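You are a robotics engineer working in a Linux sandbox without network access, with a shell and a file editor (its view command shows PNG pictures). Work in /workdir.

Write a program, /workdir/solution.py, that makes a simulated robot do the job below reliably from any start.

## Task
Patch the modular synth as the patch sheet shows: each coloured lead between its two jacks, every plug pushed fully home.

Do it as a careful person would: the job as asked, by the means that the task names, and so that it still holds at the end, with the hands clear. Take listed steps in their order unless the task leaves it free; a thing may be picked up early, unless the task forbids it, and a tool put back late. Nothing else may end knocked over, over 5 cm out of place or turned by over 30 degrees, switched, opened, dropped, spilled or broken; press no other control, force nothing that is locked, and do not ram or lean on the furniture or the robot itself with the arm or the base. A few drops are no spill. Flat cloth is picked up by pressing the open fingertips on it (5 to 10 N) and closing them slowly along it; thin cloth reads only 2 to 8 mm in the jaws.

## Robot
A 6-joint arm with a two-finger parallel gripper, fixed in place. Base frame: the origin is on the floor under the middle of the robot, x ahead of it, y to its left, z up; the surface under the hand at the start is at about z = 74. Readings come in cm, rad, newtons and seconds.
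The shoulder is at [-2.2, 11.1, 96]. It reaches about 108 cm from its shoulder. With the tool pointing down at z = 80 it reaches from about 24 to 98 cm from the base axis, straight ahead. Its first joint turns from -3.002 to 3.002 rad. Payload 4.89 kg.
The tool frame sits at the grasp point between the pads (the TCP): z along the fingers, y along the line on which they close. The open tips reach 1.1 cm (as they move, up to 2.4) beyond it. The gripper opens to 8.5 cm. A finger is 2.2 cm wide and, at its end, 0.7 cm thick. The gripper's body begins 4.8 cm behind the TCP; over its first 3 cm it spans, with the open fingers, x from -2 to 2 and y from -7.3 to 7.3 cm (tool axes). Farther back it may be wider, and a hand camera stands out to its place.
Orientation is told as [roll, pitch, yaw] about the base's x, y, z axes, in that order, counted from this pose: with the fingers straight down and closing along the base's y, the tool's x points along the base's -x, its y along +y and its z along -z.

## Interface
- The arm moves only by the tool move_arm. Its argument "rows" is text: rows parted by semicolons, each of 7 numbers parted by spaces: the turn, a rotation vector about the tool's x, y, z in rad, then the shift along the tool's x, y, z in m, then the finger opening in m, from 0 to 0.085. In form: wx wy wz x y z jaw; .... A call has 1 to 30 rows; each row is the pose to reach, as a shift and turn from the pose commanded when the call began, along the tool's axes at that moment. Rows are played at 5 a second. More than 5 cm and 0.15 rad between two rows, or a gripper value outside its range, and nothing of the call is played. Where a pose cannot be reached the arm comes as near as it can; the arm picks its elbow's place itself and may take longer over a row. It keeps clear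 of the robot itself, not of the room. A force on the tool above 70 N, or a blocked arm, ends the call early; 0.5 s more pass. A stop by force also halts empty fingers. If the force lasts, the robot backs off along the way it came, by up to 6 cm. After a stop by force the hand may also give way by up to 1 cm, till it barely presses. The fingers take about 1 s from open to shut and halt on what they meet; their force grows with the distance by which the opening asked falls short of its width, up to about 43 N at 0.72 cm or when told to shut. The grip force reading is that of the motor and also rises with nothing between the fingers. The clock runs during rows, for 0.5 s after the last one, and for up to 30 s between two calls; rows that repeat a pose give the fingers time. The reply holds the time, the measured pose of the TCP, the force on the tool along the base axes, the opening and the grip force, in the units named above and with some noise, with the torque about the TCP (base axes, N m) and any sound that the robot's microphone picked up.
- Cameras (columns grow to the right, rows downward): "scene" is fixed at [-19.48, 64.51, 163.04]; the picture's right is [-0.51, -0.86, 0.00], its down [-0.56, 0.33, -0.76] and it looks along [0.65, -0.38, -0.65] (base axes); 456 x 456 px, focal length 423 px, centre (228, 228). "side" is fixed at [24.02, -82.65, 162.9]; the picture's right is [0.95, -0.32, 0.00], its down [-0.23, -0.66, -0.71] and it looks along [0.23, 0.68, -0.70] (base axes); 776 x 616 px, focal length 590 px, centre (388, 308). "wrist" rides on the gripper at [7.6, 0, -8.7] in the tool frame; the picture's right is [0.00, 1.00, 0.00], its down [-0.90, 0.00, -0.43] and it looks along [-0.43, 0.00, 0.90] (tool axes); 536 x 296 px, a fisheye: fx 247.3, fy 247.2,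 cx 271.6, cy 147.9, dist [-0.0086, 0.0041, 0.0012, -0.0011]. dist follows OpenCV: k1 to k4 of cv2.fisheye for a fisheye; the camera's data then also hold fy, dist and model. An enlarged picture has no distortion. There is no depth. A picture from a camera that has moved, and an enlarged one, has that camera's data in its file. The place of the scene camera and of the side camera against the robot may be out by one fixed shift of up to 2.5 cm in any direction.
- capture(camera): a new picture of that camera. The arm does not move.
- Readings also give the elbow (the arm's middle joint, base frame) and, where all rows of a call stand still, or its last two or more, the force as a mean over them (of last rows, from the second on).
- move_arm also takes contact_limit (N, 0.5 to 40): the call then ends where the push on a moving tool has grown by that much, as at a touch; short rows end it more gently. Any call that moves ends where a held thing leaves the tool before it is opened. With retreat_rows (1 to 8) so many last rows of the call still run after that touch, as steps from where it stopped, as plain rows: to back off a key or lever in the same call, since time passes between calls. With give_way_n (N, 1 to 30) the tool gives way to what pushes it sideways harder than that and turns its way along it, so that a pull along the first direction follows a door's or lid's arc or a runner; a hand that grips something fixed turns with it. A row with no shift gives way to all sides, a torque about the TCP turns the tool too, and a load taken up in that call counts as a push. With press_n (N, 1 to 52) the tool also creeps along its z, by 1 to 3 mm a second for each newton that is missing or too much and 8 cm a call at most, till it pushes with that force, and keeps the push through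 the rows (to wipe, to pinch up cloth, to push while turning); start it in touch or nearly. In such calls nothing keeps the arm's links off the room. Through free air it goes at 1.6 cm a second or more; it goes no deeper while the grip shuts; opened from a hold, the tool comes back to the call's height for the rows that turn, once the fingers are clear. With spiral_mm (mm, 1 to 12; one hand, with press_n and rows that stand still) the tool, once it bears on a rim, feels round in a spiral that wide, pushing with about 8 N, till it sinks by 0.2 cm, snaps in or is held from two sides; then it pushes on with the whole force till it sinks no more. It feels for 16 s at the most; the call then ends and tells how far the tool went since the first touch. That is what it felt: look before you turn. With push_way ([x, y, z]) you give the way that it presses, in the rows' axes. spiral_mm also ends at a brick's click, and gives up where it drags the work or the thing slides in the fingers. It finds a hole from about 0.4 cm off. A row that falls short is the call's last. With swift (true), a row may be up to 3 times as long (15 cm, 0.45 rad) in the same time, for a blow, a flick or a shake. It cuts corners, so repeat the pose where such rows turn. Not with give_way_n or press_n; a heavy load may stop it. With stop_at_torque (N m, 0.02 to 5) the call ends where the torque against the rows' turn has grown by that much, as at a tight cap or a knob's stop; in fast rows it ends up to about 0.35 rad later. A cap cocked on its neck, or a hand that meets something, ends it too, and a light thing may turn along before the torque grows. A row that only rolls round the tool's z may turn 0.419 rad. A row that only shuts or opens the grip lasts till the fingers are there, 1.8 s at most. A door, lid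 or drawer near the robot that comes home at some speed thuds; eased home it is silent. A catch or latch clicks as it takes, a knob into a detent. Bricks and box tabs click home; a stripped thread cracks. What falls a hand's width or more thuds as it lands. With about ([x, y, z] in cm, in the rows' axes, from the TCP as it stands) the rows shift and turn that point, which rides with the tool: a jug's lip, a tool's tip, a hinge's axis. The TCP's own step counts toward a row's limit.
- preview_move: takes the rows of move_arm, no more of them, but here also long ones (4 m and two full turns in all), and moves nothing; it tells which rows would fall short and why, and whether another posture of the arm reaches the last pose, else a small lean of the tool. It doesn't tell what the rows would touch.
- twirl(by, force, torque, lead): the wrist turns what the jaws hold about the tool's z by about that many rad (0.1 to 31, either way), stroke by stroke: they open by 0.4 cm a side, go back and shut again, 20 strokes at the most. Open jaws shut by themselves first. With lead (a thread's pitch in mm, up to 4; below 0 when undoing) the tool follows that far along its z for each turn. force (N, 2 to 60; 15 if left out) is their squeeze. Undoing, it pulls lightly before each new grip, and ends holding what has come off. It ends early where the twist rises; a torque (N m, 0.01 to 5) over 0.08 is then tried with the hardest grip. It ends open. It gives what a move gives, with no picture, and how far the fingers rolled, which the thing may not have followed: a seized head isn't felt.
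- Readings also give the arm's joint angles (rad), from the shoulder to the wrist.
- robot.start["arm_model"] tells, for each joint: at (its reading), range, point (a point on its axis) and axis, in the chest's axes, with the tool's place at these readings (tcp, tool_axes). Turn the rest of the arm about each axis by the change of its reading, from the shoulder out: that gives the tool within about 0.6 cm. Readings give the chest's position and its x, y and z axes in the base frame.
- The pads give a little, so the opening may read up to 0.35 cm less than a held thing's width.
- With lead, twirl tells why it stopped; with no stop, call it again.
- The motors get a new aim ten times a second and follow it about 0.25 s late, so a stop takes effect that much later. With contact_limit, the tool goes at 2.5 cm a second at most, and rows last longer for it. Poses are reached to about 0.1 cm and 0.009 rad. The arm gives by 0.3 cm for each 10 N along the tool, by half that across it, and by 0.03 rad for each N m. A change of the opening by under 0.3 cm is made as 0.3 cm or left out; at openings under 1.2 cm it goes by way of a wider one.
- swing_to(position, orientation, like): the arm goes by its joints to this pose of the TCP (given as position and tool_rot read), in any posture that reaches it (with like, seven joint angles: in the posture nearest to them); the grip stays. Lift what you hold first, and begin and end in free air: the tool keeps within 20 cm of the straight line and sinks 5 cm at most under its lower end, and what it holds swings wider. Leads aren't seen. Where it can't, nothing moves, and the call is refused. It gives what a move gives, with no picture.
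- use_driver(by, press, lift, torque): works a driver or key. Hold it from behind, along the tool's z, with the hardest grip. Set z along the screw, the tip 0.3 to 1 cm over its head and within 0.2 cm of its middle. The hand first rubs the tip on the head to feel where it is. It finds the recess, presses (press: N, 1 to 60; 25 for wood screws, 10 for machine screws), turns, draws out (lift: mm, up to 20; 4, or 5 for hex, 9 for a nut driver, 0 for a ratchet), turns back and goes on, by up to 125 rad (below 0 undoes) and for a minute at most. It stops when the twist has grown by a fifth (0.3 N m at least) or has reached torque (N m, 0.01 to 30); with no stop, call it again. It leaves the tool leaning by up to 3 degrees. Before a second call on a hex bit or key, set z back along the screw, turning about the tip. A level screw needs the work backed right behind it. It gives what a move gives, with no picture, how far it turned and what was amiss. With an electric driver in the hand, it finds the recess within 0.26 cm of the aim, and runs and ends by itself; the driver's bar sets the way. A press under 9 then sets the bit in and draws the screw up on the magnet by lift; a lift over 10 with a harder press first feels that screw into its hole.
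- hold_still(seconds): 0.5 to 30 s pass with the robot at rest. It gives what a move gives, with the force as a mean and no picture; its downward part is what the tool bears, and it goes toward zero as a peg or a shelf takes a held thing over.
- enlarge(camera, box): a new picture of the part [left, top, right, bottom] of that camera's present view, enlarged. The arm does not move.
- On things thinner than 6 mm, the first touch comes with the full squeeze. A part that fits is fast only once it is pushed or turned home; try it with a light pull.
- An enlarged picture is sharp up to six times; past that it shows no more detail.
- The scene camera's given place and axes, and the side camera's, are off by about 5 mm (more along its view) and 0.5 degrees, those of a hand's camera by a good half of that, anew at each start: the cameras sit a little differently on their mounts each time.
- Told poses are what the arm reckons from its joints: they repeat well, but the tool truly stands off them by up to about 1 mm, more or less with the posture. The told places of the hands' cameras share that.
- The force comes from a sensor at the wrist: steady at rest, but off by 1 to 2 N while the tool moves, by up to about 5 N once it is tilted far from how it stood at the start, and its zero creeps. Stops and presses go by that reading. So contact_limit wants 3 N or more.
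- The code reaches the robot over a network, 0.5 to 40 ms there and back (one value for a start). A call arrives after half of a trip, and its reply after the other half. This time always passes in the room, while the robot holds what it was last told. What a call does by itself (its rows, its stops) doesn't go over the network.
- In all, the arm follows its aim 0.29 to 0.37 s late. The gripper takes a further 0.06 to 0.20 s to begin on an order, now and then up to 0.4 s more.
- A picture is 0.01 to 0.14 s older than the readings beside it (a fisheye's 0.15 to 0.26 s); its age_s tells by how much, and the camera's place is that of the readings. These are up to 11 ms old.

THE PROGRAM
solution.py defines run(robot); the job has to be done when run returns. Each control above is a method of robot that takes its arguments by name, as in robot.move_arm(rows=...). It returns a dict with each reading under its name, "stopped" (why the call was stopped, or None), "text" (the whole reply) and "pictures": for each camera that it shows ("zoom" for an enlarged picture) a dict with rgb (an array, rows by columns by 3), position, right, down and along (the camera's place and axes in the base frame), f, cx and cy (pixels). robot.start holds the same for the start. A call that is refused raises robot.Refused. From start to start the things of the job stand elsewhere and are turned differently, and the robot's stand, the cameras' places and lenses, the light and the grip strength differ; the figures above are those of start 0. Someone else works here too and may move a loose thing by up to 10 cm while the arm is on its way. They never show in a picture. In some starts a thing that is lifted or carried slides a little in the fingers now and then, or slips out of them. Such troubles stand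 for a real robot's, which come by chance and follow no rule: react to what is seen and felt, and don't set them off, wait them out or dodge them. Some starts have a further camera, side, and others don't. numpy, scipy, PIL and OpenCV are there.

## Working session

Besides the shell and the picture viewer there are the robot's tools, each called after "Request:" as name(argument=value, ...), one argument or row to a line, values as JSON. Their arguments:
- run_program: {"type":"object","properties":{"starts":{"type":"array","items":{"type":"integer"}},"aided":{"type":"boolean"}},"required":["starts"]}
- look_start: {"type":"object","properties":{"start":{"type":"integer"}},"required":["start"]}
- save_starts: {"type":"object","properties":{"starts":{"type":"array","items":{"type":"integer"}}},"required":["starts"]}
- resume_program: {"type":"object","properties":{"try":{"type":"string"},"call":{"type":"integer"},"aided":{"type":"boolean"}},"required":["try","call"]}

Start 0 reads:
clock: 0.0
position: [38.65, 40.61, 115.48]
tool_rot: [0.0, 0.0, -0.002]
wrist_force: [0.0, 0.0, 0.0]
ft_torque: [0.0, 0.0, 0.0]
grip_width: 8.53
grip_force: 0.1
joint angles: [0.634, 0.028, 0.0, 1.513, 1.541, 1.571, 0.634]
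elbow: [6.5, 1.19, 138.48]
chest position: [0.01, -0.0, 96.0]
chest axes: [[1.0, -0.0004, 0.0], [0.0004, 1.0, 0.0], [0.0, 0.0, 1.0]]
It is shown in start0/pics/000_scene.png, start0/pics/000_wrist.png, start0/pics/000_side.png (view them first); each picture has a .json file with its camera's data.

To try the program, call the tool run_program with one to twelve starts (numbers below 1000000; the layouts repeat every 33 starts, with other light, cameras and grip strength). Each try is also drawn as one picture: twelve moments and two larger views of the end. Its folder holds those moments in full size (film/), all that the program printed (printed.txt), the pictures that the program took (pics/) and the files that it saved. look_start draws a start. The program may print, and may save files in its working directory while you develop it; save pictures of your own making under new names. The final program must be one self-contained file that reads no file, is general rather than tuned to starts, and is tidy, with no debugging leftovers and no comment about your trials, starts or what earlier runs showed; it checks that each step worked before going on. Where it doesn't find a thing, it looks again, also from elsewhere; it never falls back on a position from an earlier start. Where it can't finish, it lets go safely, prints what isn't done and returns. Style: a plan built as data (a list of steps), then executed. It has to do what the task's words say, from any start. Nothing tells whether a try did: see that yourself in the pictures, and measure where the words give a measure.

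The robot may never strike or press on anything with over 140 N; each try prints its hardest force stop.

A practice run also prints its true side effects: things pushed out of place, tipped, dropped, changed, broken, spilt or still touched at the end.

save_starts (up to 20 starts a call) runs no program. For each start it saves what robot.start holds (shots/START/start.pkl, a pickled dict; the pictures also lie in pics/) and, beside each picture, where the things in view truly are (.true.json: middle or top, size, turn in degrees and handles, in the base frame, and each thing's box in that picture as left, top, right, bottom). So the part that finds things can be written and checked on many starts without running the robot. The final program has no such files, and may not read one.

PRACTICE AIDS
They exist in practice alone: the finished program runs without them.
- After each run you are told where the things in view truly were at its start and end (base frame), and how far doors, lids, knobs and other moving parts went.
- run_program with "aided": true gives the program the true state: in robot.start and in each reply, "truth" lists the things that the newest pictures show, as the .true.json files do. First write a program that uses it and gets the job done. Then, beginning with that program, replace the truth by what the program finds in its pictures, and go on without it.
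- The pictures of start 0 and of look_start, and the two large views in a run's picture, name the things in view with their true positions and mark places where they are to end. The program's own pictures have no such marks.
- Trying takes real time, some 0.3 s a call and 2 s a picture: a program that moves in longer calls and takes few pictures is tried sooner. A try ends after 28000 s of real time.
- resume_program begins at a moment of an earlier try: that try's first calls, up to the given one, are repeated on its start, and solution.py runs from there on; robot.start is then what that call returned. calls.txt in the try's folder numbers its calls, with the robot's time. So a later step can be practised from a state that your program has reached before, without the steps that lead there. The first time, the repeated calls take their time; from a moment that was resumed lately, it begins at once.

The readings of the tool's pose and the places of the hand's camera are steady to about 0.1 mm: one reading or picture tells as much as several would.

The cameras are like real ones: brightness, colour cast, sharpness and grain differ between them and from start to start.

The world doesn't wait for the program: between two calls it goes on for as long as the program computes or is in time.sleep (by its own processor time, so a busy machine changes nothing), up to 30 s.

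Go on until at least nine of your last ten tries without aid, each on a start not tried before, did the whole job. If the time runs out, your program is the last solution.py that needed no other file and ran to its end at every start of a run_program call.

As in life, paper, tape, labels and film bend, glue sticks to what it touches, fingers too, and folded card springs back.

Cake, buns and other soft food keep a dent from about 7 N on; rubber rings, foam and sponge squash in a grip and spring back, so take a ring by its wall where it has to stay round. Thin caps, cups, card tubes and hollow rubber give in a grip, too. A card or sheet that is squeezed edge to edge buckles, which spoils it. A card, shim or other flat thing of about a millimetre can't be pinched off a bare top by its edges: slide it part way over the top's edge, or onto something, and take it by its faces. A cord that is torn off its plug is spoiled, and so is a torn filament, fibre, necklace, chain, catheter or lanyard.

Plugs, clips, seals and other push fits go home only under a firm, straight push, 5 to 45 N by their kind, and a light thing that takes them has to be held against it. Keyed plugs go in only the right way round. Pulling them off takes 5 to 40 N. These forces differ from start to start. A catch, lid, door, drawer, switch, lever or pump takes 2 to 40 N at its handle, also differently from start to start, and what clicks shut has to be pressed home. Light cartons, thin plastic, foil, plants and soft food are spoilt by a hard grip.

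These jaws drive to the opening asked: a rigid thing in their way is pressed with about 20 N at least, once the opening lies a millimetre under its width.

```bash
cd /workdir; ls -laR . | head -50; for f in start0/pics/*.json; do echo $f; cat $f; echo; done; nproc; free -g; python3 -c "import cv2, numpy, scipy; print(cv2.__version__, numpy.__version__, scipy.__version__)"
```

```text
.:
total 16
drwxr-xr-x  4 agent agent 4096 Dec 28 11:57 .
drwxr-xr-x 22 root  root  4096 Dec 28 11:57 ..
drwxr-xr-x  2 agent agent 4096 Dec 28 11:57 pics
drwxr-xr-x  3 agent agent 4096 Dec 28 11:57 start0

./pics:
total 8
drwxr-xr-x 2 agent agent 4096 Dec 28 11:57 .
drwxr-xr-x 4 agent agent 4096 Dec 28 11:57 ..

./start0:
total 12
drwxr-xr-x 3 agent agent 4096 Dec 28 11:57 .
drwxr-xr-x 4 agent agent 4096 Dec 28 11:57 ..
drwxr-xr-x 2 agent agent 4096 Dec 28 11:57 pics

./start0/pics:
total 1312
drwxr-xr-x 2 agent agent   4096 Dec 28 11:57 .
drwxr-xr-x 3 agent agent   4096 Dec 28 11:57 ..
-rw-r--r-- 1 agent agent    197 Jan  1  1970 000_scene.json
-rw-r--r-- 1 agent agent 356734 Jan  1  1970 000_scene.png
-rw-r--r-- 1 agent agent    195 Jan  1  1970 000_side.json
-rw-r--r-- 1 agent agent 717024 Jan  1  1970 000_side.png
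-rw-r--r-- 1 agent agent    272 Jan  1  1970 000_wrist.json
-rw-r--r-- 1 agent agent 238470 Jan  1  1970 000_wrist.png
start0/pics/000_scene.json
{"position": [-19.48, 64.51, 163.04], "right": [-0.5054, -0.8629, 0.0], "down": [-0.562, 0.3292, -0.7588], "along": [0.6548, -0.3835, -0.6513], "f": 423.2, "cx": 228.0, "cy": 228.0, "age_s": 0.109}
start0/pics/000_side.json
{"position": [24.02, -82.65, 162.9], "right": [0.9458, -0.3246, 0.0], "down": [-0.2274, -0.6625, -0.7137], "along": [0.2317, 0.675, -0.7005], "f": 590.3, "cx": 388.0, "cy": 308.0, "age_s": 0.111}
start0/pics/000_wrist.json
{"position": [30.95, 40.62, 124.18], "right": [0.0015, 1.0, -0.0003], "down": [0.9026, -0.0012, 0.4305], "along": [0.4305, -0.0009, -0.9026], "f": 247.3, "cx": 271.6, "cy": 147.9, "fy": 247.2, "dist": [-0.0086, 0.0041, 0.0012, -0.0011], "model": "fisheye", "age_s": 0.239}
2
               total        used        free      shared  buff/cache   available
Mem:               3           0           3           0           0           3
Swap:              0           0           0
4.12.0 2.3.5 1.16.1
```

View /workdir/start0/pics/000_scene.png

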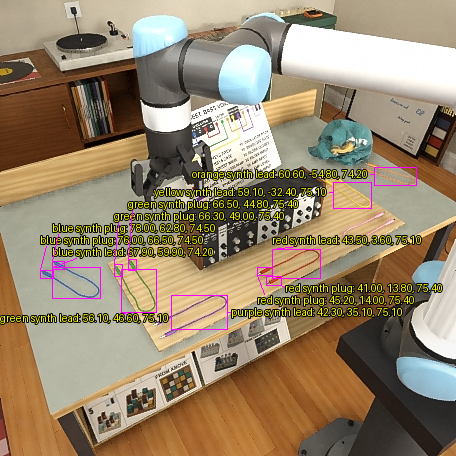

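View /workdir/start0/pics/000_wrist.png

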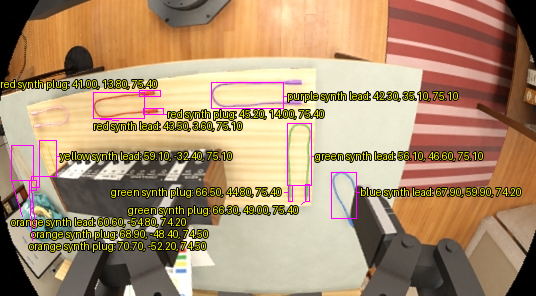

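View /workdir/start0/pics/000_side.png

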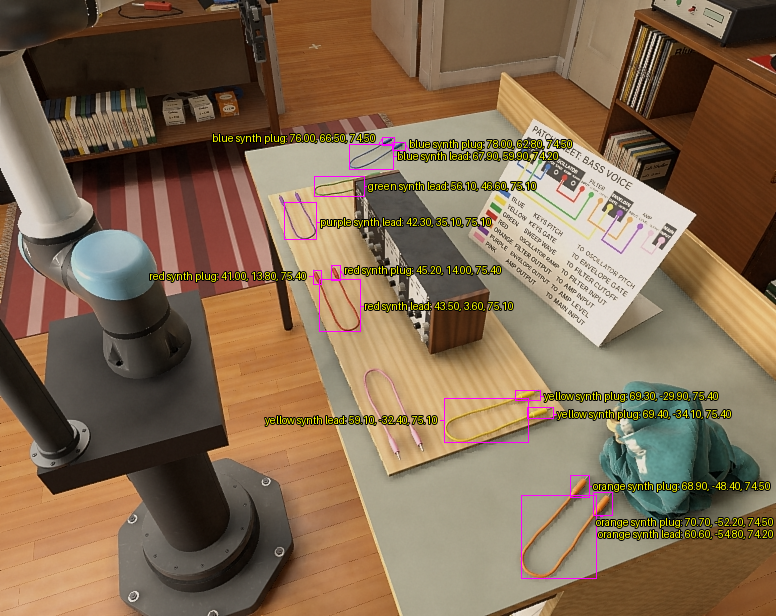

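Request:
save_starts(
  starts=[0,1,2,3,4,5,6,7,8,9,10,11,12,13,14,15,16,17,18,19],
)

```text
shots/0: start.pkl, pics/000_scene.true.json, pics/000_wrist.true.json, pics/000_side.true.json
shots/1: start.pkl, pics/000_scene.true.json, pics/000_wrist.true.json, pics/000_side.true.json
shots/2: start.pkl, pics/000_scene.true.json, pics/000_wrist.true.json, pics/000_side.true.json
shots/3: start.pkl, pics/000_scene.true.json, pics/000_wrist.true.json, pics/000_side.true.json
shots/4: start.pkl, pics/000_scene.true.json, pics/000_wrist.true.json, pics/000_side.true.json
shots/5: start.pkl, pics/000_scene.true.json, pics/000_wrist.true.json, pics/000_side.true.json
shots/6: start.pkl, pics/000_scene.true.json, pics/000_wrist.true.json, pics/000_side.true.json
shots/7: start.pkl, pics/000_scene.true.json, pics/000_wrist.true.json, pics/000_side.true.json
shots/8: start.pkl, pics/000_scene.true.json, pics/000_wrist.true.json, pics/000_side.true.json
shots/9: start.pkl, pics/000_scene.true.json, pics/000_wrist.true.json, pics/000_side.true.json
shots/10: start.pkl, pics/000_scene.true.json, pics/000_wrist.true.json, pics/000_side.true.json
shots/11: start.pkl, pics/000_scene.true.json, pics/000_wrist.true.json, pics/000_side.true.json
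shots/12: start.pkl, pics/000_scene.true.json, pics/000_wrist.true.json, pics/000_side.true.json
shots/13: start.pkl, pics/000_scene.true.json, pics/000_wrist.true.json, pics/000_side.true.json
shots/14: start.pkl, pics/000_scene.true.json, pics/000_wrist.true.json, pics/000_side.true.json
shots/15: start.pkl, pics/000_scene.true.json, pics/000_wrist.true.json, pics/000_side.true.json
shots/16: start.pkl, pics/000_scene.true.json, pics/000_wrist.true.json, pics/000_side.true.json
shots/17: start.pkl, pics/000_scene.true.json, pics/000_wrist.true.json, pics/000_side.true.json
shots/18: start.pkl, pics/000_scene.true.json, pics/000_wrist.true.json, pics/000_side.true.json
shots/19: start.pkl, pics/000_scene.true.json, pics/000_wrist.true.json, pics/000_side.true.json
```

Request:
look_start(
  start=1,
)

```text
clock: 0.0
position: [43.01, 20.02, 111.52]
tool_rot: [0.0, 0.0, 0.0]
wrist_force: [0.0, 0.0, 0.0]
ft_torque: [0.0, 0.0, 0.0]
grip_width: 8.51
grip_force: 0.0
joint angles: [0.171, -0.22, 0.0, 1.836, 1.616, 1.571, 0.173]
elbow: [-3.31, -0.9, 137.49]
chest position: [-0.01, -0.01, 95.99]
chest axes: [[1.0, 0.0, 0.0], [0.0, 1.0, 0.0], [0.0, 0.0, 1.0]]
pictures: runs/002_start1/pics/000_scene.png, runs/002_start1/pics/000_wrist.png, runs/002_start1/pics/000_side.png
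```

Request:
save_starts(
  starts=[20,21,22,23,24,25,26,27,28,29,30,31,32,33,34,35],
)

```text
shots/20: start.pkl, pics/000_scene.true.json, pics/000_wrist.true.json, pics/000_side.true.json
shots/21: start.pkl, pics/000_scene.true.json, pics/000_wrist.true.json, pics/000_side.true.json
shots/22: start.pkl, pics/000_scene.true.json, pics/000_wrist.true.json, pics/000_side.true.json
shots/23: start.pkl, pics/000_scene.true.json, pics/000_wrist.true.json, pics/000_side.true.json
shots/24: start.pkl, pics/000_scene.true.json, pics/000_wrist.true.json, pics/000_side.true.json
shots/25: start.pkl, pics/000_scene.true.json, pics/000_wrist.true.json, pics/000_side.true.json
shots/26: start.pkl, pics/000_scene.true.json, pics/000_wrist.true.json, pics/000_side.true.json
shots/27: start.pkl, pics/000_scene.true.json, pics/000_wrist.true.json, pics/000_side.true.json
shots/28: start.pkl, pics/000_scene.true.json, pics/000_wrist.true.json, pics/000_side.true.json
shots/29: start.pkl, pics/000_scene.true.json, pics/000_wrist.true.json, pics/000_side.true.json
shots/30: start.pkl, pics/000_scene.true.json, pics/000_wrist.true.json, pics/000_side.true.json
shots/31: start.pkl, pics/000_scene.true.json, pics/000_wrist.true.json, pics/000_side.true.json
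shots/32: start.pkl, pics/000_scene.true.json, pics/000_wrist.true.json, pics/000_side.true.json
shots/33: start.pkl, pics/000_scene.true.json, pics/000_wrist.true.json, pics/000_side.true.json
shots/34: start.pkl, pics/000_scene.true.json, pics/000_wrist.true.json, pics/000_side.true.json
shots/35: start.pkl, pics/000_scene.true.json, pics/000_wrist.true.json, pics/000_side.true.json
```

```bash
cd /workdir; ls -R shots/0; for f in shots/0/pics/*.true.json; do echo $f; cat $f; echo; done; python3 -c "
import pickle
d=pickle.load(open('shots/0/start.pkl','rb'))
for k,v in d.items():
    if k!='pictures': print(k,':',v)
for k,v in d['pictures'].items(): print(k,{a:(b if a!='rgb' else b.shape) for a,b in v.items()})
"
```

```text
shots/0:
pics
start.pkl

shots/0/pics:
000_scene.json
000_scene.png
000_scene.true.json
000_side.json
000_side.png
000_side.true.json
000_wrist.json
000_wrist.png
000_wrist.true.json
shots/0/pics/000_scene.true.json
{"time_s": 0.0, "things": [{"name": "blue synth lead", "centre": [67.9, 59.9, 74.2], "corners": [[62.8, 55.8, 74.2], [75.9, 61.7, 74.5], [74.0, 65.4, 74.5], [61.6, 57.9, 74.2]], "top_z": 74.5, "box": [52, 267, 100, 298]}, {"name": "blue synth plug", "centre": [76.0, 66.5, 74.5], "size": [1.0, 1.0, 5.1], "yaw": 72.0, "tilt": 90, "foot_top_z": [74.0, 75.0], "box": [40, 270, 53, 278]}, {"name": "blue synth plug", "centre": [78.0, 62.8, 74.5], "size": [1.0, 1.0, 5.1], "yaw": 28.0, "tilt": 90, "foot_top_z": [74.0, 75.0], "box": [52, 261, 64, 269]}, {"name": "yellow synth lead", "centre": [59.1, -32.4, 75.1], "corners": [[53.3, -34.4, 75.1], [67.1, -34.2, 75.4], [66.9, -30.0, 75.4], [52.8, -31.0, 75.1]], "top_z": 75.4, "box": [333, 182, 371, 208]}, {"name": "yellow synth plug", "centre": [69.3, -29.9, 75.4], "size": [1.0, 1.0, 5.1], "yaw":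 -34.0, "tilt": 90, "foot_top_z": [74.9, 75.9]}, {"name": "yellow synth plug", "centre": [69.4, -34.1, 75.4], "size": [1.0, 1.0, 5.1], "yaw": -73.0, "tilt": 90, "foot_top_z": [74.9, 75.9]}, {"name": "green synth lead", "centre": [56.1, 46.6, 75.1], "corners": [[49.3, 45.3, 75.1], [64.1, 44.7, 75.4], [64.0, 48.9, 75.4], [49.5, 48.2, 75.1]], "top_z": 75.4, "box": [121, 269, 156, 312]}, {"name": "green synth plug", "centre": [66.3, 49.0, 75.4], "size": [1.0, 1.0, 5.1], "yaw": 83.0, "tilt": 90, "foot_top_z": [74.9, 75.9], "box": [114, 264, 122, 276]}, {"name": "green synth plug", "centre": [66.5, 44.8, 75.4], "size": [1.0, 1.0, 5.1], "yaw": -55.0, "tilt": 90, "foot_top_z": [74.9, 75.9], "box": [128, 259, 136, 270]}, {"name": "red synth lead", "centre": [43.5, 3.6, 75.1], "corners": [[42.2, -3.3, 75.1], [45.2, -3.1, 75.1], [45.3, 11.6, 75.4], [41.1, 11.5, 75.4]], "top_z": 75.4, "box": [272, 249, 320, 278]}, {"name": "red synth plug", "centre": [41.0, 13.8, 75.4], "size": [1.0, 1.0, 5.1], "yaw": 163.0, "tilt": 90, "foot_top_z": [74.9, 75.9], "box": [266, 276, 281, 285]}, {"name": "red synth plug", "centre": [45.2, 14.0, 75.4], "size": [1.0, 1.0, 5.1], "yaw": 169.0, "tilt": 90, "foot_top_z": [74.9, 75.9], "box": [257, 267, 272, 275]}, {"name": "orange synth lead", "centre": [60.6, -54.8, 74.2], "corners": [[56.1, -59.0, 74.2], [68.6, -53.2, 74.5], [66.8, -49.4, 74.5], [54.2, -56.1, 74.2]], "top_z": 74.5, "box": [374, 167, 416, 185]}, {"name": "orange synth plug", "centre": [68.9, -48.4, 74.5], "size": [1.0, 1.0, 5.1], "yaw": -23.0, "tilt": 90, "foot_top_z": [74.0, 75.0]}, {"name": "orange synth plug", "centre": [70.7, -52.2, 74.5], "size": [1.0, 1.0, 5.1], "yaw": -52.0, "tilt": 90, "foot_top_z": [74.0, 75.0]}, {"name": "purple synth lead", "centre": [42.3, 35.1, 75.1], "corners":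 [[40.9, 28.8, 75.1], [44.3, 29.3, 75.1], [44.1, 43.1, 75.4], [39.9, 42.9, 75.4]], "top_z": 75.4, "box": [171, 295, 227, 329]}]}
shots/0/pics/000_side.true.json
{"time_s": 0.0, "things": [{"name": "blue synth lead", "centre": [67.9, 59.9, 74.2], "corners": [[62.8, 55.8, 74.2], [75.9, 61.7, 74.5], [74.0, 65.4, 74.5], [61.6, 57.9, 74.2]], "top_z": 74.5, "box": [349, 144, 393, 169]}, {"name": "blue synth plug", "centre": [76.0, 66.5, 74.5], "size": [1.0, 1.0, 5.1], "yaw": 72.0, "tilt": 90, "foot_top_z": [74.0, 75.0], "box": [382, 137, 394, 145]}, {"name": "blue synth plug", "centre": [78.0, 62.8, 74.5], "size": [1.0, 1.0, 5.1], "yaw": 28.0, "tilt": 90, "foot_top_z": [74.0, 75.0], "box": [392, 142, 405, 150]}, {"name": "yellow synth lead", "centre": [59.1, -32.4, 75.1], "corners": [[53.3, -34.4, 75.1], [67.1, -34.2, 75.4], [66.9, -30.0, 75.4], [52.8, -31.0, 75.1]], "top_z": 75.4, "box": [444, 398, 528, 442]}, {"name": "yellow synth plug", "centre": [69.3, -29.9, 75.4], "size": [1.0, 1.0, 5.1], "yaw": -34.0, "tilt": 90, "foot_top_z": [74.9, 75.9], "box": [515, 390, 540, 400]}, {"name": "yellow synth plug", "centre": [69.4, -34.1, 75.4], "size": [1.0, 1.0, 5.1], "yaw": -73.0, "tilt": 90, "foot_top_z": [74.9, 75.9], "box": [527, 407, 553, 418]}, {"name": "green synth lead", "centre": [56.1, 46.6, 75.1], "corners": [[49.3, 45.3, 75.1], [64.1, 44.7, 75.4], [64.0, 48.9, 75.4], [49.5, 48.2, 75.1]], "top_z": 75.4, "box": [314, 176, 364, 196]}, {"name": "green synth plug", "centre": [66.3, 49.0, 75.4], "size": [1.0, 1.0, 5.1], "yaw": 83.0, "tilt": 90, "foot_top_z": [74.9, 75.9]}, {"name": "green synth plug", "centre": [66.5, 44.8, 75.4], "size": [1.0, 1.0, 5.1], "yaw": -55.0, "tilt": 90, "foot_top_z": [74.9, 75.9]}, {"name": "red synth lead", "centre": [43.5, 3.6, 75.1], "corners": [[42.2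, -3.3, 75.1], [45.2, -3.1, 75.1], [45.3, 11.6, 75.4], [41.1, 11.5, 75.4]], "top_z": 75.4, "box": [319, 279, 360, 331]}, {"name": "red synth plug", "centre": [41.0, 13.8, 75.4], "size": [1.0, 1.0, 5.1], "yaw": 163.0, "tilt": 90, "foot_top_z": [74.9, 75.9], "box": [313, 270, 321, 284]}, {"name": "red synth plug", "centre": [45.2, 14.0, 75.4], "size": [1.0, 1.0, 5.1], "yaw": 169.0, "tilt": 90, "foot_top_z": [74.9, 75.9], "box": [331, 265, 340, 280]}, {"name": "orange synth lead", "centre": [60.6, -54.8, 74.2], "corners": [[56.1, -59.0, 74.2], [68.6, -53.2, 74.5], [66.8, -49.4, 74.5], [54.2, -56.1, 74.2]], "top_z": 74.5, "box": [521, 495, 596, 578]}, {"name": "orange synth plug", "centre": [68.9, -48.4, 74.5], "size": [1.0, 1.0, 5.1], "yaw": -23.0, "tilt": 90, "foot_top_z": [74.0, 75.0], "box": [570, 475, 589, 497]}, {"name": "orange synth plug", "centre": [70.7, -52.2, 74.5], "size": [1.0, 1.0, 5.1], "yaw": -52.0, "tilt": 90, "foot_top_z": [74.0, 75.0], "box": [593, 492, 612, 515]}, {"name": "purple synth lead", "centre": [42.3, 35.1, 75.1], "corners": [[40.9, 28.8, 75.1], [44.3, 29.3, 75.1], [44.1, 43.1, 75.4], [39.9, 42.9, 75.4]], "top_z": 75.4, "box": [284, 202, 316, 239]}]}
shots/0/pics/000_wrist.true.json
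{"time_s": 0.0, "things": [{"name": "blue synth lead", "centre": [67.9, 59.9, 74.2], "corners": [[62.8, 55.8, 74.2], [75.9, 61.7, 74.5], [74.0, 65.4, 74.5], [61.6, 57.9, 74.2]], "top_z": 74.5, "box": [331, 172, 356, 218]}, {"name": "blue synth plug", "centre": [76.0, 66.5, 74.5], "size": [1.0, 1.0, 5.1], "yaw": 72.0, "tilt": 90, "foot_top_z": [74.0, 75.0]}, {"name": "blue synth plug", "centre": [78.0, 62.8, 74.5], "size": [1.0, 1.0, 5.1], "yaw": 28.0, "tilt": 90, "foot_top_z": [74.0, 75.0]}, {"name": "yellow synth lead", "centre": [59.1, -32.4, 75.1], "corners": [[53.3, -34.4, 75.1], [67.1, -34.2, 75.4], [66.9, -30.0, 75.4], [52.8, -31.0, 75.1]], "top_z": 75.4, "box": [39, 140, 56, 176]}, {"name": "yellow synth plug", "centre": [69.3, -29.9, 75.4], "size": [1.0, 1.0, 5.1], "yaw": -34.0, "tilt": 90, "foot_top_z": [74.9, 75.9]}, {"name": "yellow synth plug", "centre": [69.4, -34.1, 75.4], "size": [1.0, 1.0, 5.1], "yaw": -73.0, "tilt": 90, "foot_top_z": [74.9, 75.9]}, {"name": "green synth lead", "centre": [56.1, 46.6, 75.1], "corners": [[49.3, 45.3, 75.1], [64.1, 44.7, 75.4], [64.0, 48.9, 75.4], [49.5, 48.2, 75.1]], "top_z": 75.4, "box": [287, 123, 311, 185]}, {"name": "green synth plug", "centre": [66.3, 49.0, 75.4], "size": [1.0, 1.0, 5.1], "yaw": 83.0, "tilt": 90, "foot_top_z": [74.9, 75.9], "box": [305, 184, 309, 201]}, {"name": "green synth plug", "centre": [66.5, 44.8, 75.4], "size": [1.0, 1.0, 5.1], "yaw": -55.0, "tilt": 90, "foot_top_z": [74.9, 75.9], "box": [288, 185, 292, 201]}, {"name": "red synth lead", "centre": [43.5, 3.6, 75.1], "corners": [[42.2, -3.3, 75.1], [45.2, -3.1, 75.1], [45.3, 11.6, 75.4], [41.1, 11.5, 75.4]], "top_z": 75.4, "box": [93, 92, 144, 118]}, {"name": "red synth plug", "centre": [41.0, 13.8, 75.4], "size": [1.0, 1.0, 5.1], "yaw": 163.0, "tilt":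 90, "foot_top_z": [74.9, 75.9], "box": [139, 90, 160, 96]}, {"name": "red synth plug", "centre": [45.2, 14.0, 75.4], "size": [1.0, 1.0, 5.1], "yaw": 169.0, "tilt": 90, "foot_top_z": [74.9, 75.9], "box": [143, 108, 163, 114]}, {"name": "orange synth lead", "centre": [60.6, -54.8, 74.2], "corners": [[56.1, -59.0, 74.2], [68.6, -53.2, 74.5], [66.8, -49.4, 74.5], [54.2, -56.1, 74.2]], "top_z": 74.5, "box": [11, 145, 33, 180]}, {"name": "orange synth plug", "centre": [68.9, -48.4, 74.5], "size": [1.0, 1.0, 5.1], "yaw": -23.0, "tilt": 90, "foot_top_z": [74.0, 75.0], "box": [31, 176, 39, 187]}, {"name": "orange synth plug", "centre": [70.7, -52.2, 74.5], "size": [1.0, 1.0, 5.1], "yaw": -52.0, "tilt": 90, "foot_top_z": [74.0, 75.0], "box": [29, 180, 36, 190]}, {"name": "purple synth lead", "centre": [42.3, 35.1, 75.1], "corners": [[40.9, 28.8, 75.1], [44.3, 29.3, 75.1], [44.1, 43.1, 75.4], [39.9, 42.9, 75.4]], "top_z": 75.4, "box": [211, 82, 283, 108]}]}
stopped : None
text : clock: 0.0
position: [38.65, 40.61, 115.48]
tool_rot: [0.0, 0.0, -0.002]
wrist_force: [0.0, 0.0, 0.0]
ft_torque: [0.0, 0.0, 0.0]
grip_width: 8.53
grip_force: 0.1
joint angles: [0.634, 0.028, 0.0, 1.513, 1.541, 1.571, 0.634]
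elbow: [6.5, 1.19, 138.48]
chest position: [0.01, -0.0, 96.0]
chest axes: [[1.0, -0.0004, 0.0], [0.0004, 1.0, 0.0], [0.0, 0.0, 1.0]]
clock : 0.0
position : [38.65, 40.61, 115.48]
tool_rot : [0.0, 0.0, -0.002]
wrist_force : [0.0, 0.0, 0.0]
ft_torque : [0.0, 0.0, 0.0]
grip_width : 8.53
grip_force : 0.1
joint angles : [0.634, 0.028, 0.0, 1.513, 1.541, 1.571, 0.634]
elbow : [6.5, 1.19, 138.48]
chest position : [0.01, -0.0, 96.0]
chest axes : [[1.0, -0.0004, 0.0], [0.0004, 1.0, 0.0], [0.0, 0.0, 1.0]]
arm_model : {'at': [0.63338, 0.02705, 0.0, 1.5132, 1.54043, 1.5701, 0.63408], 'range': [[-2.96706, 2.96706], [-1.65806, 1.95477], [0.0, 0.0], [0.03491, 2.86234], [-1.15192, 4.76475], [-2.96706, 2.96706], [-3.05433, 3.05433]], 'point': [[6.0, 0.0, 0.0], [-2.17, 11.12, 0.0], [-2.17, 11.12, 0.0], [6.51, 1.24, 42.48], [38.09, 24.44, 43.68], [30.58, 34.67, 43.68], [38.63, 40.6, 33.68]], 'axis': [[0.0, 0.0, 1.0], [-0.5919, 0.806, 0.0], [0.0, 0.0, 0.0], [-0.5919, 0.806, 0.0], [0.5919, -0.806, 0.0], [-0.806, -0.5919, 0.0], [-0.0003, 0.0005, -1.0]], 'slides': [False, False, False, False, False, False, False], 'tcp': [38.63, 40.6, 19.47], 'tool_axes': [[-1.0, 0.0007, 0.0003], [0.0007, 1.0, 0.0005], [-0.0003, 0.0005, -1.0]]}
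scene {'position': array([-19.48,  64.51, 163.04]), 'right': array([-0.5054, -0.8629,  0.    ]), 'down': array([-0.562 ,  0.3292, -0.7588]), 'along': array([ 0.6548, -0.3835, -0.6513]), 'f': 423.2, 'cx': 228.0, 'cy': 228.0, 'age_s': 0.109, 'rgb': (456, 456, 3)}
wrist {'position': array([ 30.95,  40.62, 124.18]), 'right': array([ 1.5e-03,  1.0e+00, -3.0e-04]), 'down': array([ 0.9026, -0.0012,  0.4305]), 'along': array([ 4.305e-01, -9.000e-04, -9.026e-01]), 'f': 247.3, 'cx': 271.6, 'cy': 147.9, 'fy': 247.2, 'dist': array([-0.0086,  0.0041,  0.0012, -0.0011]), 'model': 'fisheye', 'age_s': 0.239, 'rgb': (296, 536, 3)}
side {'position': array([ 24.02, -82.65, 162.9 ]), 'right': array([ 0.9458, -0.3246,  0.    ]), 'down': array([-0.2274, -0.6625, -0.7137]), 'along': array([ 0.2317,  0.675 , -0.7005]), 'f': 590.3, 'cx': 388.0, 'cy': 308.0, 'age_s': 0.111, 'rgb': (616, 776, 3)}
```

View /workdir/runs/002_start1/pics/000_side.png

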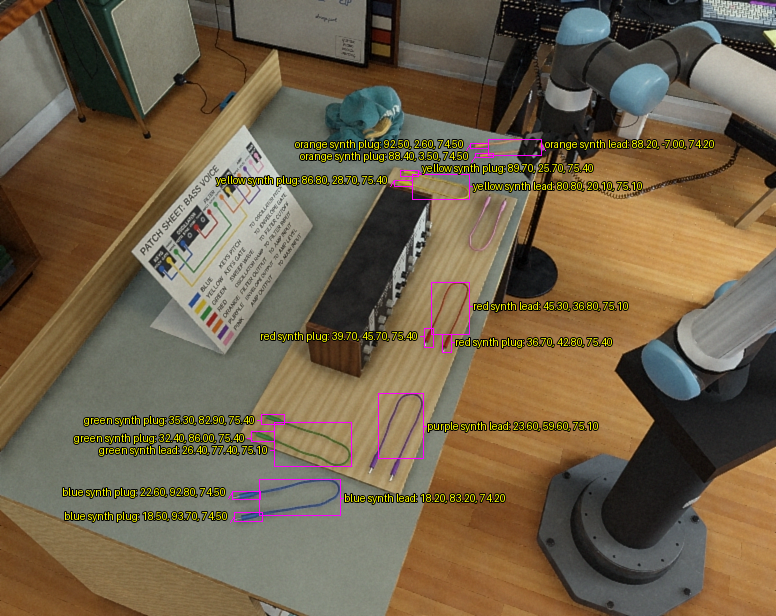

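```bash
cd /workdir; mkdir -p mine; cat > mont.py <<'E'
import pickle, numpy as np, cv2, json
for cam in ['scene','side']:
  for b in range(3):
    ims=[]
    for s in range(b*12,b*12+12):
        d=pickle.load(open(f'shots/{s}/start.pkl','rb'))
        if cam in d['pictures']:
            im=d['pictures'][cam]['rgb'][:,:,::-1].copy()
        else: im=np.zeros((456,456,3),np.uint8)
        im=cv2.resize(im,(456,456) if cam=='scene' else (500,400),interpolation=cv2.INTER_AREA)
        cv2.putText(im,str(s),(5,25),0,0.9,(0,255,255),2)
        ims.append(im)
    cv2.imwrite(f'mine/m_{cam}_{b}.jpg',np.vstack([np.hstack(ims[i*4:i*4+4]) for i in range(3)]),[1,88])
for s in range(36):
    d=pickle.load(open(f'shots/{s}/start.pkl','rb'))
    print(s,d['position'],d['tool_rot'],d['chest position'],{k:(v['rgb'].shape[:2],np.round(v['position'],0).tolist(),v['f']) for k,v in d['pictures'].items()})
E
python3 mont.py
```

```text
0 [38.65, 40.61, 115.48] [0.0, 0.0, -0.002] [0.01, -0.0, 96.0] {'scene': ((456, 456), [-19.0, 65.0, 163.0], 423.2), 'wrist': ((296, 536), [31.0, 41.0, 124.0], 247.3), 'side': ((616, 776), [24.0, -83.0, 163.0], 590.3)}
1 [43.01, 20.02, 111.52] [0.0, 0.0, 0.0] [-0.01, -0.01, 95.99] {'scene': ((456, 456), [-75.0, 58.0, 165.0], 515.0), 'wrist': ((296, 536), [35.0, 20.0, 120.0], 247.3), 'side': ((616, 776), [-36.0, 91.0, 200.0], 694.8)}
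2 [51.86, 21.27, 116.47] [0.0, 0.0, 0.0] [-0.01, 0.0, 96.0] {'scene': ((456, 456), [33.0, -58.0, 182.0], 418.7), 'wrist': ((296, 536), [44.0, 21.0, 125.0], 247.3), 'side': ((616, 776), [5.0, 104.0, 190.0], 782.2)}
3 [50.5, 36.16, 110.79] [0.0, 0.0, 0.0] [0.0, -0.01, 95.99] {'scene': ((456, 456), [-21.0, 64.0, 152.0], 399.1), 'wrist': ((296, 536), [43.0, 36.0, 119.0], 247.3), 'side': ((616, 776), [-24.0, -89.0, 170.0], 846.2)}
4 [17.34, 53.29, 115.94] [-0.002, 0.0, -0.002] [0.01, -0.01, 95.99] {'scene': ((456, 456), [58.0, -37.0, 173.0], 389.2), 'wrist': ((296, 536), [10.0, 53.0, 125.0], 247.3), 'side': ((616, 776), [64.0, -90.0, 225.0], 846.2)}
5 [24.41, 37.2, 114.46] [0.0, 0.0, 0.0] [-0.01, 0.0, 96.02] {'scene': ((456, 456), [75.0, -40.0, 167.0], 400.8), 'wrist': ((296, 536), [17.0, 37.0, 123.0], 247.3), 'side': ((616, 776), [-61.0, 126.0, 215.0], 846.2)}
6 [50.52, 0.02, 113.22] [0.0, 0.0, 0.0] [-0.01, -0.01, 96.0] {'scene': ((456, 456), [132.0, -56.0, 180.0], 536.7), 'wrist': ((296, 536), [43.0, 0.0, 122.0], 247.3), 'side': ((616, 776), [-151.0, 43.0, 209.0], 846.2)}
7 [49.74, 35.74, 110.52] [0.0, 0.0, 0.0] [0.01, -0.0, 96.0] {'scene': ((456, 456), [-20.0, 57.0, 181.0], 451.3), 'wrist': ((296, 536), [42.0, 36.0, 119.0], 247.3), 'side': ((616, 776), [66.0, -52.0, 150.0], 647.6)}
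8 [20.12, 39.94, 116.12] [0.0, 0.0, 0.0] [0.0, 0.01, 95.99] {'scene': ((456, 456), [-53.0, 44.0, 153.0], 345.2), 'wrist': ((296, 536), [12.0, 40.0, 125.0], 247.3), 'side': ((616, 776), [-117.0, 46.0, 193.0], 846.2)}
9 [46.13, 22.95, 110.99] [0.0, -0.002, 0.002] [-0.0, 0.0, 96.0] {'scene': ((456, 456), [40.0, -58.0, 147.0], 324.9), 'wrist': ((296, 536), [38.0, 23.0, 120.0], 247.3), 'side': ((616, 776), [36.0, -124.0, 183.0], 846.2)}
10 [56.02, 2.42, 111.28] [0.0, 0.0, 0.0] [0.0, -0.01, 96.0] {'scene': ((456, 456), [110.0, -49.0, 207.0], 492.6), 'wrist': ((296, 536), [48.0, 2.0, 120.0], 247.3), 'side': ((616, 776), [143.0, -98.0, 199.0], 846.2)}
11 [19.39, 48.2, 111.03] [0.0, 0.0, 0.0] [0.0, -0.0, 96.0] {'scene': ((456, 456), [22.0, -40.0, 168.0], 376.8), 'wrist': ((296, 536), [12.0, 48.0, 120.0], 247.3), 'side': ((616, 776), [-21.0, 103.0, 209.0], 655.7)}
12 [44.78, 29.16, 115.41] [0.002, -0.002, 0.002] [-0.01, -0.02, 96.01] {'scene': ((456, 456), [-24.0, 43.0, 181.0], 473.3), 'wrist': ((296, 536), [37.0, 29.0, 124.0], 247.3), 'side': ((616, 776), [109.0, -64.0, 186.0], 749.0)}
13 [62.54, 15.82, 106.97] [-0.002, -0.001, 0.002] [0.01, 0.01, 96.0] {'scene': ((456, 456), [-32.0, 49.0, 180.0], 422.3), 'wrist': ((296, 536), [55.0, 16.0, 116.0], 247.3), 'side': ((616, 776), [-104.0, 57.0, 211.0], 846.2)}
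14 [33.44, 50.86, 109.95] [0.0, -0.002, 0.002] [-0.0, -0.0, 96.0] {'scene': ((456, 456), [62.0, -29.0, 183.0], 408.5), 'wrist': ((296, 536), [26.0, 51.0, 119.0], 247.3), 'side': ((616, 776), [107.0, 50.0, 186.0], 609.6)}
15 [21.29, 51.14, 108.83] [0.0, 0.002, 0.002] [-0.01, 0.01, 96.0] {'scene': ((456, 456), [71.0, -61.0, 192.0], 597.7), 'wrist': ((296, 536), [14.0, 51.0, 118.0], 247.3), 'side': ((616, 776), [-89.0, 55.0, 220.0], 846.2)}
16 [55.82, -5.04, 108.15] [0.0, 0.0, 0.0] [0.0, -0.02, 95.99] {'scene': ((456, 456), [-29.0, 53.0, 166.0], 438.7), 'wrist': ((296, 536), [48.0, -5.0, 117.0], 247.3), 'side': ((616, 776), [-107.0, 59.0, 183.0], 846.2)}
17 [26.21, 39.56, 114.04] [0.0, 0.0, 0.0] [0.01, 0.01, 96.0] {'scene': ((456, 456), [-62.0, 35.0, 184.0], 555.5), 'wrist': ((296, 536), [19.0, 40.0, 123.0], 247.3), 'side': ((616, 776), [59.0, -39.0, 163.0], 626.2)}
18 [41.74, 25.05, 111.64] [0.0, 0.0, 0.0] [-0.0, -0.01, 96.0] {'scene': ((456, 456), [46.0, -54.0, 169.0], 369.1), 'wrist': ((296, 536), [34.0, 25.0, 120.0], 247.3), 'side': ((616, 776), [-33.0, 67.0, 171.0], 591.8)}
19 [39.4, 34.23, 109.96] [-0.002, 0.0, -0.002] [0.01, 0.01, 96.02] {'scene': ((456, 456), [19.0, -42.0, 161.0], 391.5), 'wrist': ((296, 536), [32.0, 34.0, 119.0], 247.3), 'side': ((616, 776), [-62.0, 124.0, 226.0], 846.2)}
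20 [30.36, 40.91, 116.73] [-0.002, 0.0, -0.001] [-0.01, 0.01, 95.98] {'scene': ((456, 456), [-73.0, 36.0, 174.0], 512.7), 'wrist': ((296, 536), [23.0, 41.0, 125.0], 247.3), 'side': ((616, 776), [87.0, -36.0, 154.0], 570.9)}
21 [37.41, 23.06, 107.05] [0.0, 0.0, 0.0] [-0.0, -0.0, 96.01] {'scene': ((456, 456), [97.0, -47.0, 209.0], 490.5), 'wrist': ((296, 536), [30.0, 23.0, 116.0], 247.3), 'side': ((616, 776), [-37.0, 66.0, 152.0], 691.7)}
22 [37.25, 30.45, 108.14] [0.0, 0.002, 0.0] [-0.0, 0.01, 96.01] {'scene': ((456, 456), [-49.0, 34.0, 159.0], 400.8), 'wrist': ((296, 536), [30.0, 31.0, 117.0], 247.3), 'side': ((616, 776), [-90.0, 31.0, 227.0], 846.2)}
23 [38.57, 25.46, 111.57] [0.0, -0.002, 0.0] [0.0, 0.01, 95.99] {'scene': ((456, 456), [58.0, -51.0, 171.0], 380.6), 'wrist': ((296, 536), [31.0, 26.0, 120.0], 247.3), 'side': ((616, 776), [64.0, -106.0, 221.0], 846.2)}
24 [14.22, 47.0, 110.13] [0.0, 0.0, 0.0] [-0.01, -0.01, 96.0] {'scene': ((456, 456), [57.0, -39.0, 165.0], 344.9), 'wrist': ((296, 536), [7.0, 47.0, 119.0], 247.3), 'side': ((616, 776), [62.0, -147.0, 230.0], 846.2)}
25 [19.02, 57.26, 110.72] [0.0, 0.0, 0.0] [-0.02, -0.01, 96.0] {'scene': ((456, 456), [24.0, -82.0, 178.0], 424.0), 'wrist': ((296, 536), [11.0, 57.0, 119.0], 247.3), 'side': ((616, 776), [63.0, -30.0, 186.0], 624.1)}
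26 [54.95, 11.02, 106.83] [0.0, 0.0, -0.002] [0.0, 0.01, 96.01] {'scene': ((456, 456), [-14.0, 42.0, 181.0], 357.5), 'wrist': ((296, 536), [47.0, 11.0, 116.0], 247.3), 'side': ((616, 776), [103.0, -28.0, 204.0], 665.2)}
27 [5.21, 55.79, 108.01] [0.0, 0.0, 0.0] [-0.01, 0.0, 95.98] {'scene': ((456, 456), [110.0, -43.0, 197.0], 485.0), 'wrist': ((296, 536), [-2.0, 56.0, 117.0], 247.3), 'side': ((616, 776), [-19.0, 85.0, 173.0], 523.3)}
28 [54.66, 8.89, 116.14] [0.0, 0.0, 0.0] [-0.02, -0.01, 95.98] {'scene': ((456, 456), [-50.0, 58.0, 160.0], 408.5), 'wrist': ((296, 536), [47.0, 9.0, 125.0], 247.3), 'side': ((616, 776), [-115.0, 64.0, 197.0], 846.2)}
29 [6.68, 44.86, 114.26] [0.0, 0.002, 0.0] [0.0, -0.0, 96.0] {'scene': ((456, 456), [88.0, -41.0, 157.0], 440.1), 'wrist': ((296, 536), [-1.0, 45.0, 123.0], 247.3), 'side': ((616, 776), [-29.0, 83.0, 157.0], 590.9)}
30 [55.31, 33.03, 107.99] [0.0, 0.0, 0.0] [-0.0, -0.01, 96.0] {'scene': ((456, 456), [105.0, 0.0, 179.0], 365.3), 'wrist': ((296, 536), [48.0, 33.0, 117.0], 247.3), 'side': ((616, 776), [-18.0, 51.0, 181.0], 715.8)}
31 [53.26, 17.46, 107.15] [0.0, 0.0, 0.0] [0.01, 0.01, 95.99] {'scene': ((456, 456), [-14.0, 63.0, 176.0], 380.0), 'wrist': ((296, 536), [46.0, 18.0, 116.0], 247.3), 'side': ((616, 776), [64.0, -114.0, 193.0], 846.2)}
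32 [32.3, 36.74, 110.58] [0.0, 0.0, 0.0] [-0.02, -0.0, 96.0] {'scene': ((456, 456), [69.0, -21.0, 181.0], 398.1), 'wrist': ((296, 536), [25.0, 37.0, 119.0], 247.3), 'side': ((616, 776), [35.0, -73.0, 177.0], 753.2)}
33 [38.13, 21.05, 110.09] [0.0, -0.001, 0.0] [0.0, -0.01, 95.99] {'scene': ((456, 456), [4.0, -67.0, 170.0], 416.5), 'wrist': ((296, 536), [31.0, 21.0, 119.0], 247.3), 'side': ((616, 776), [-27.0, -115.0, 218.0], 846.2)}
34 [35.25, 38.78, 114.86] [0.0, 0.0, 0.001] [0.0, 0.0, 95.99] {'scene': ((456, 456), [62.0, -80.0, 171.0], 520.9), 'wrist': ((296, 536), [28.0, 39.0, 124.0], 247.3), 'side': ((616, 776), [-20.0, 65.0, 176.0], 544.4)}
35 [42.89, -13.17, 106.54] [0.0, 0.0, 0.0] [-0.01, -0.01, 95.99] {'scene': ((456, 456), [32.0, 74.0, 179.0], 370.8), 'wrist': ((296, 536), [35.0, -13.0, 115.0], 247.3), 'side': ((616, 776), [14.0, 128.0, 228.0], 846.2)}
```

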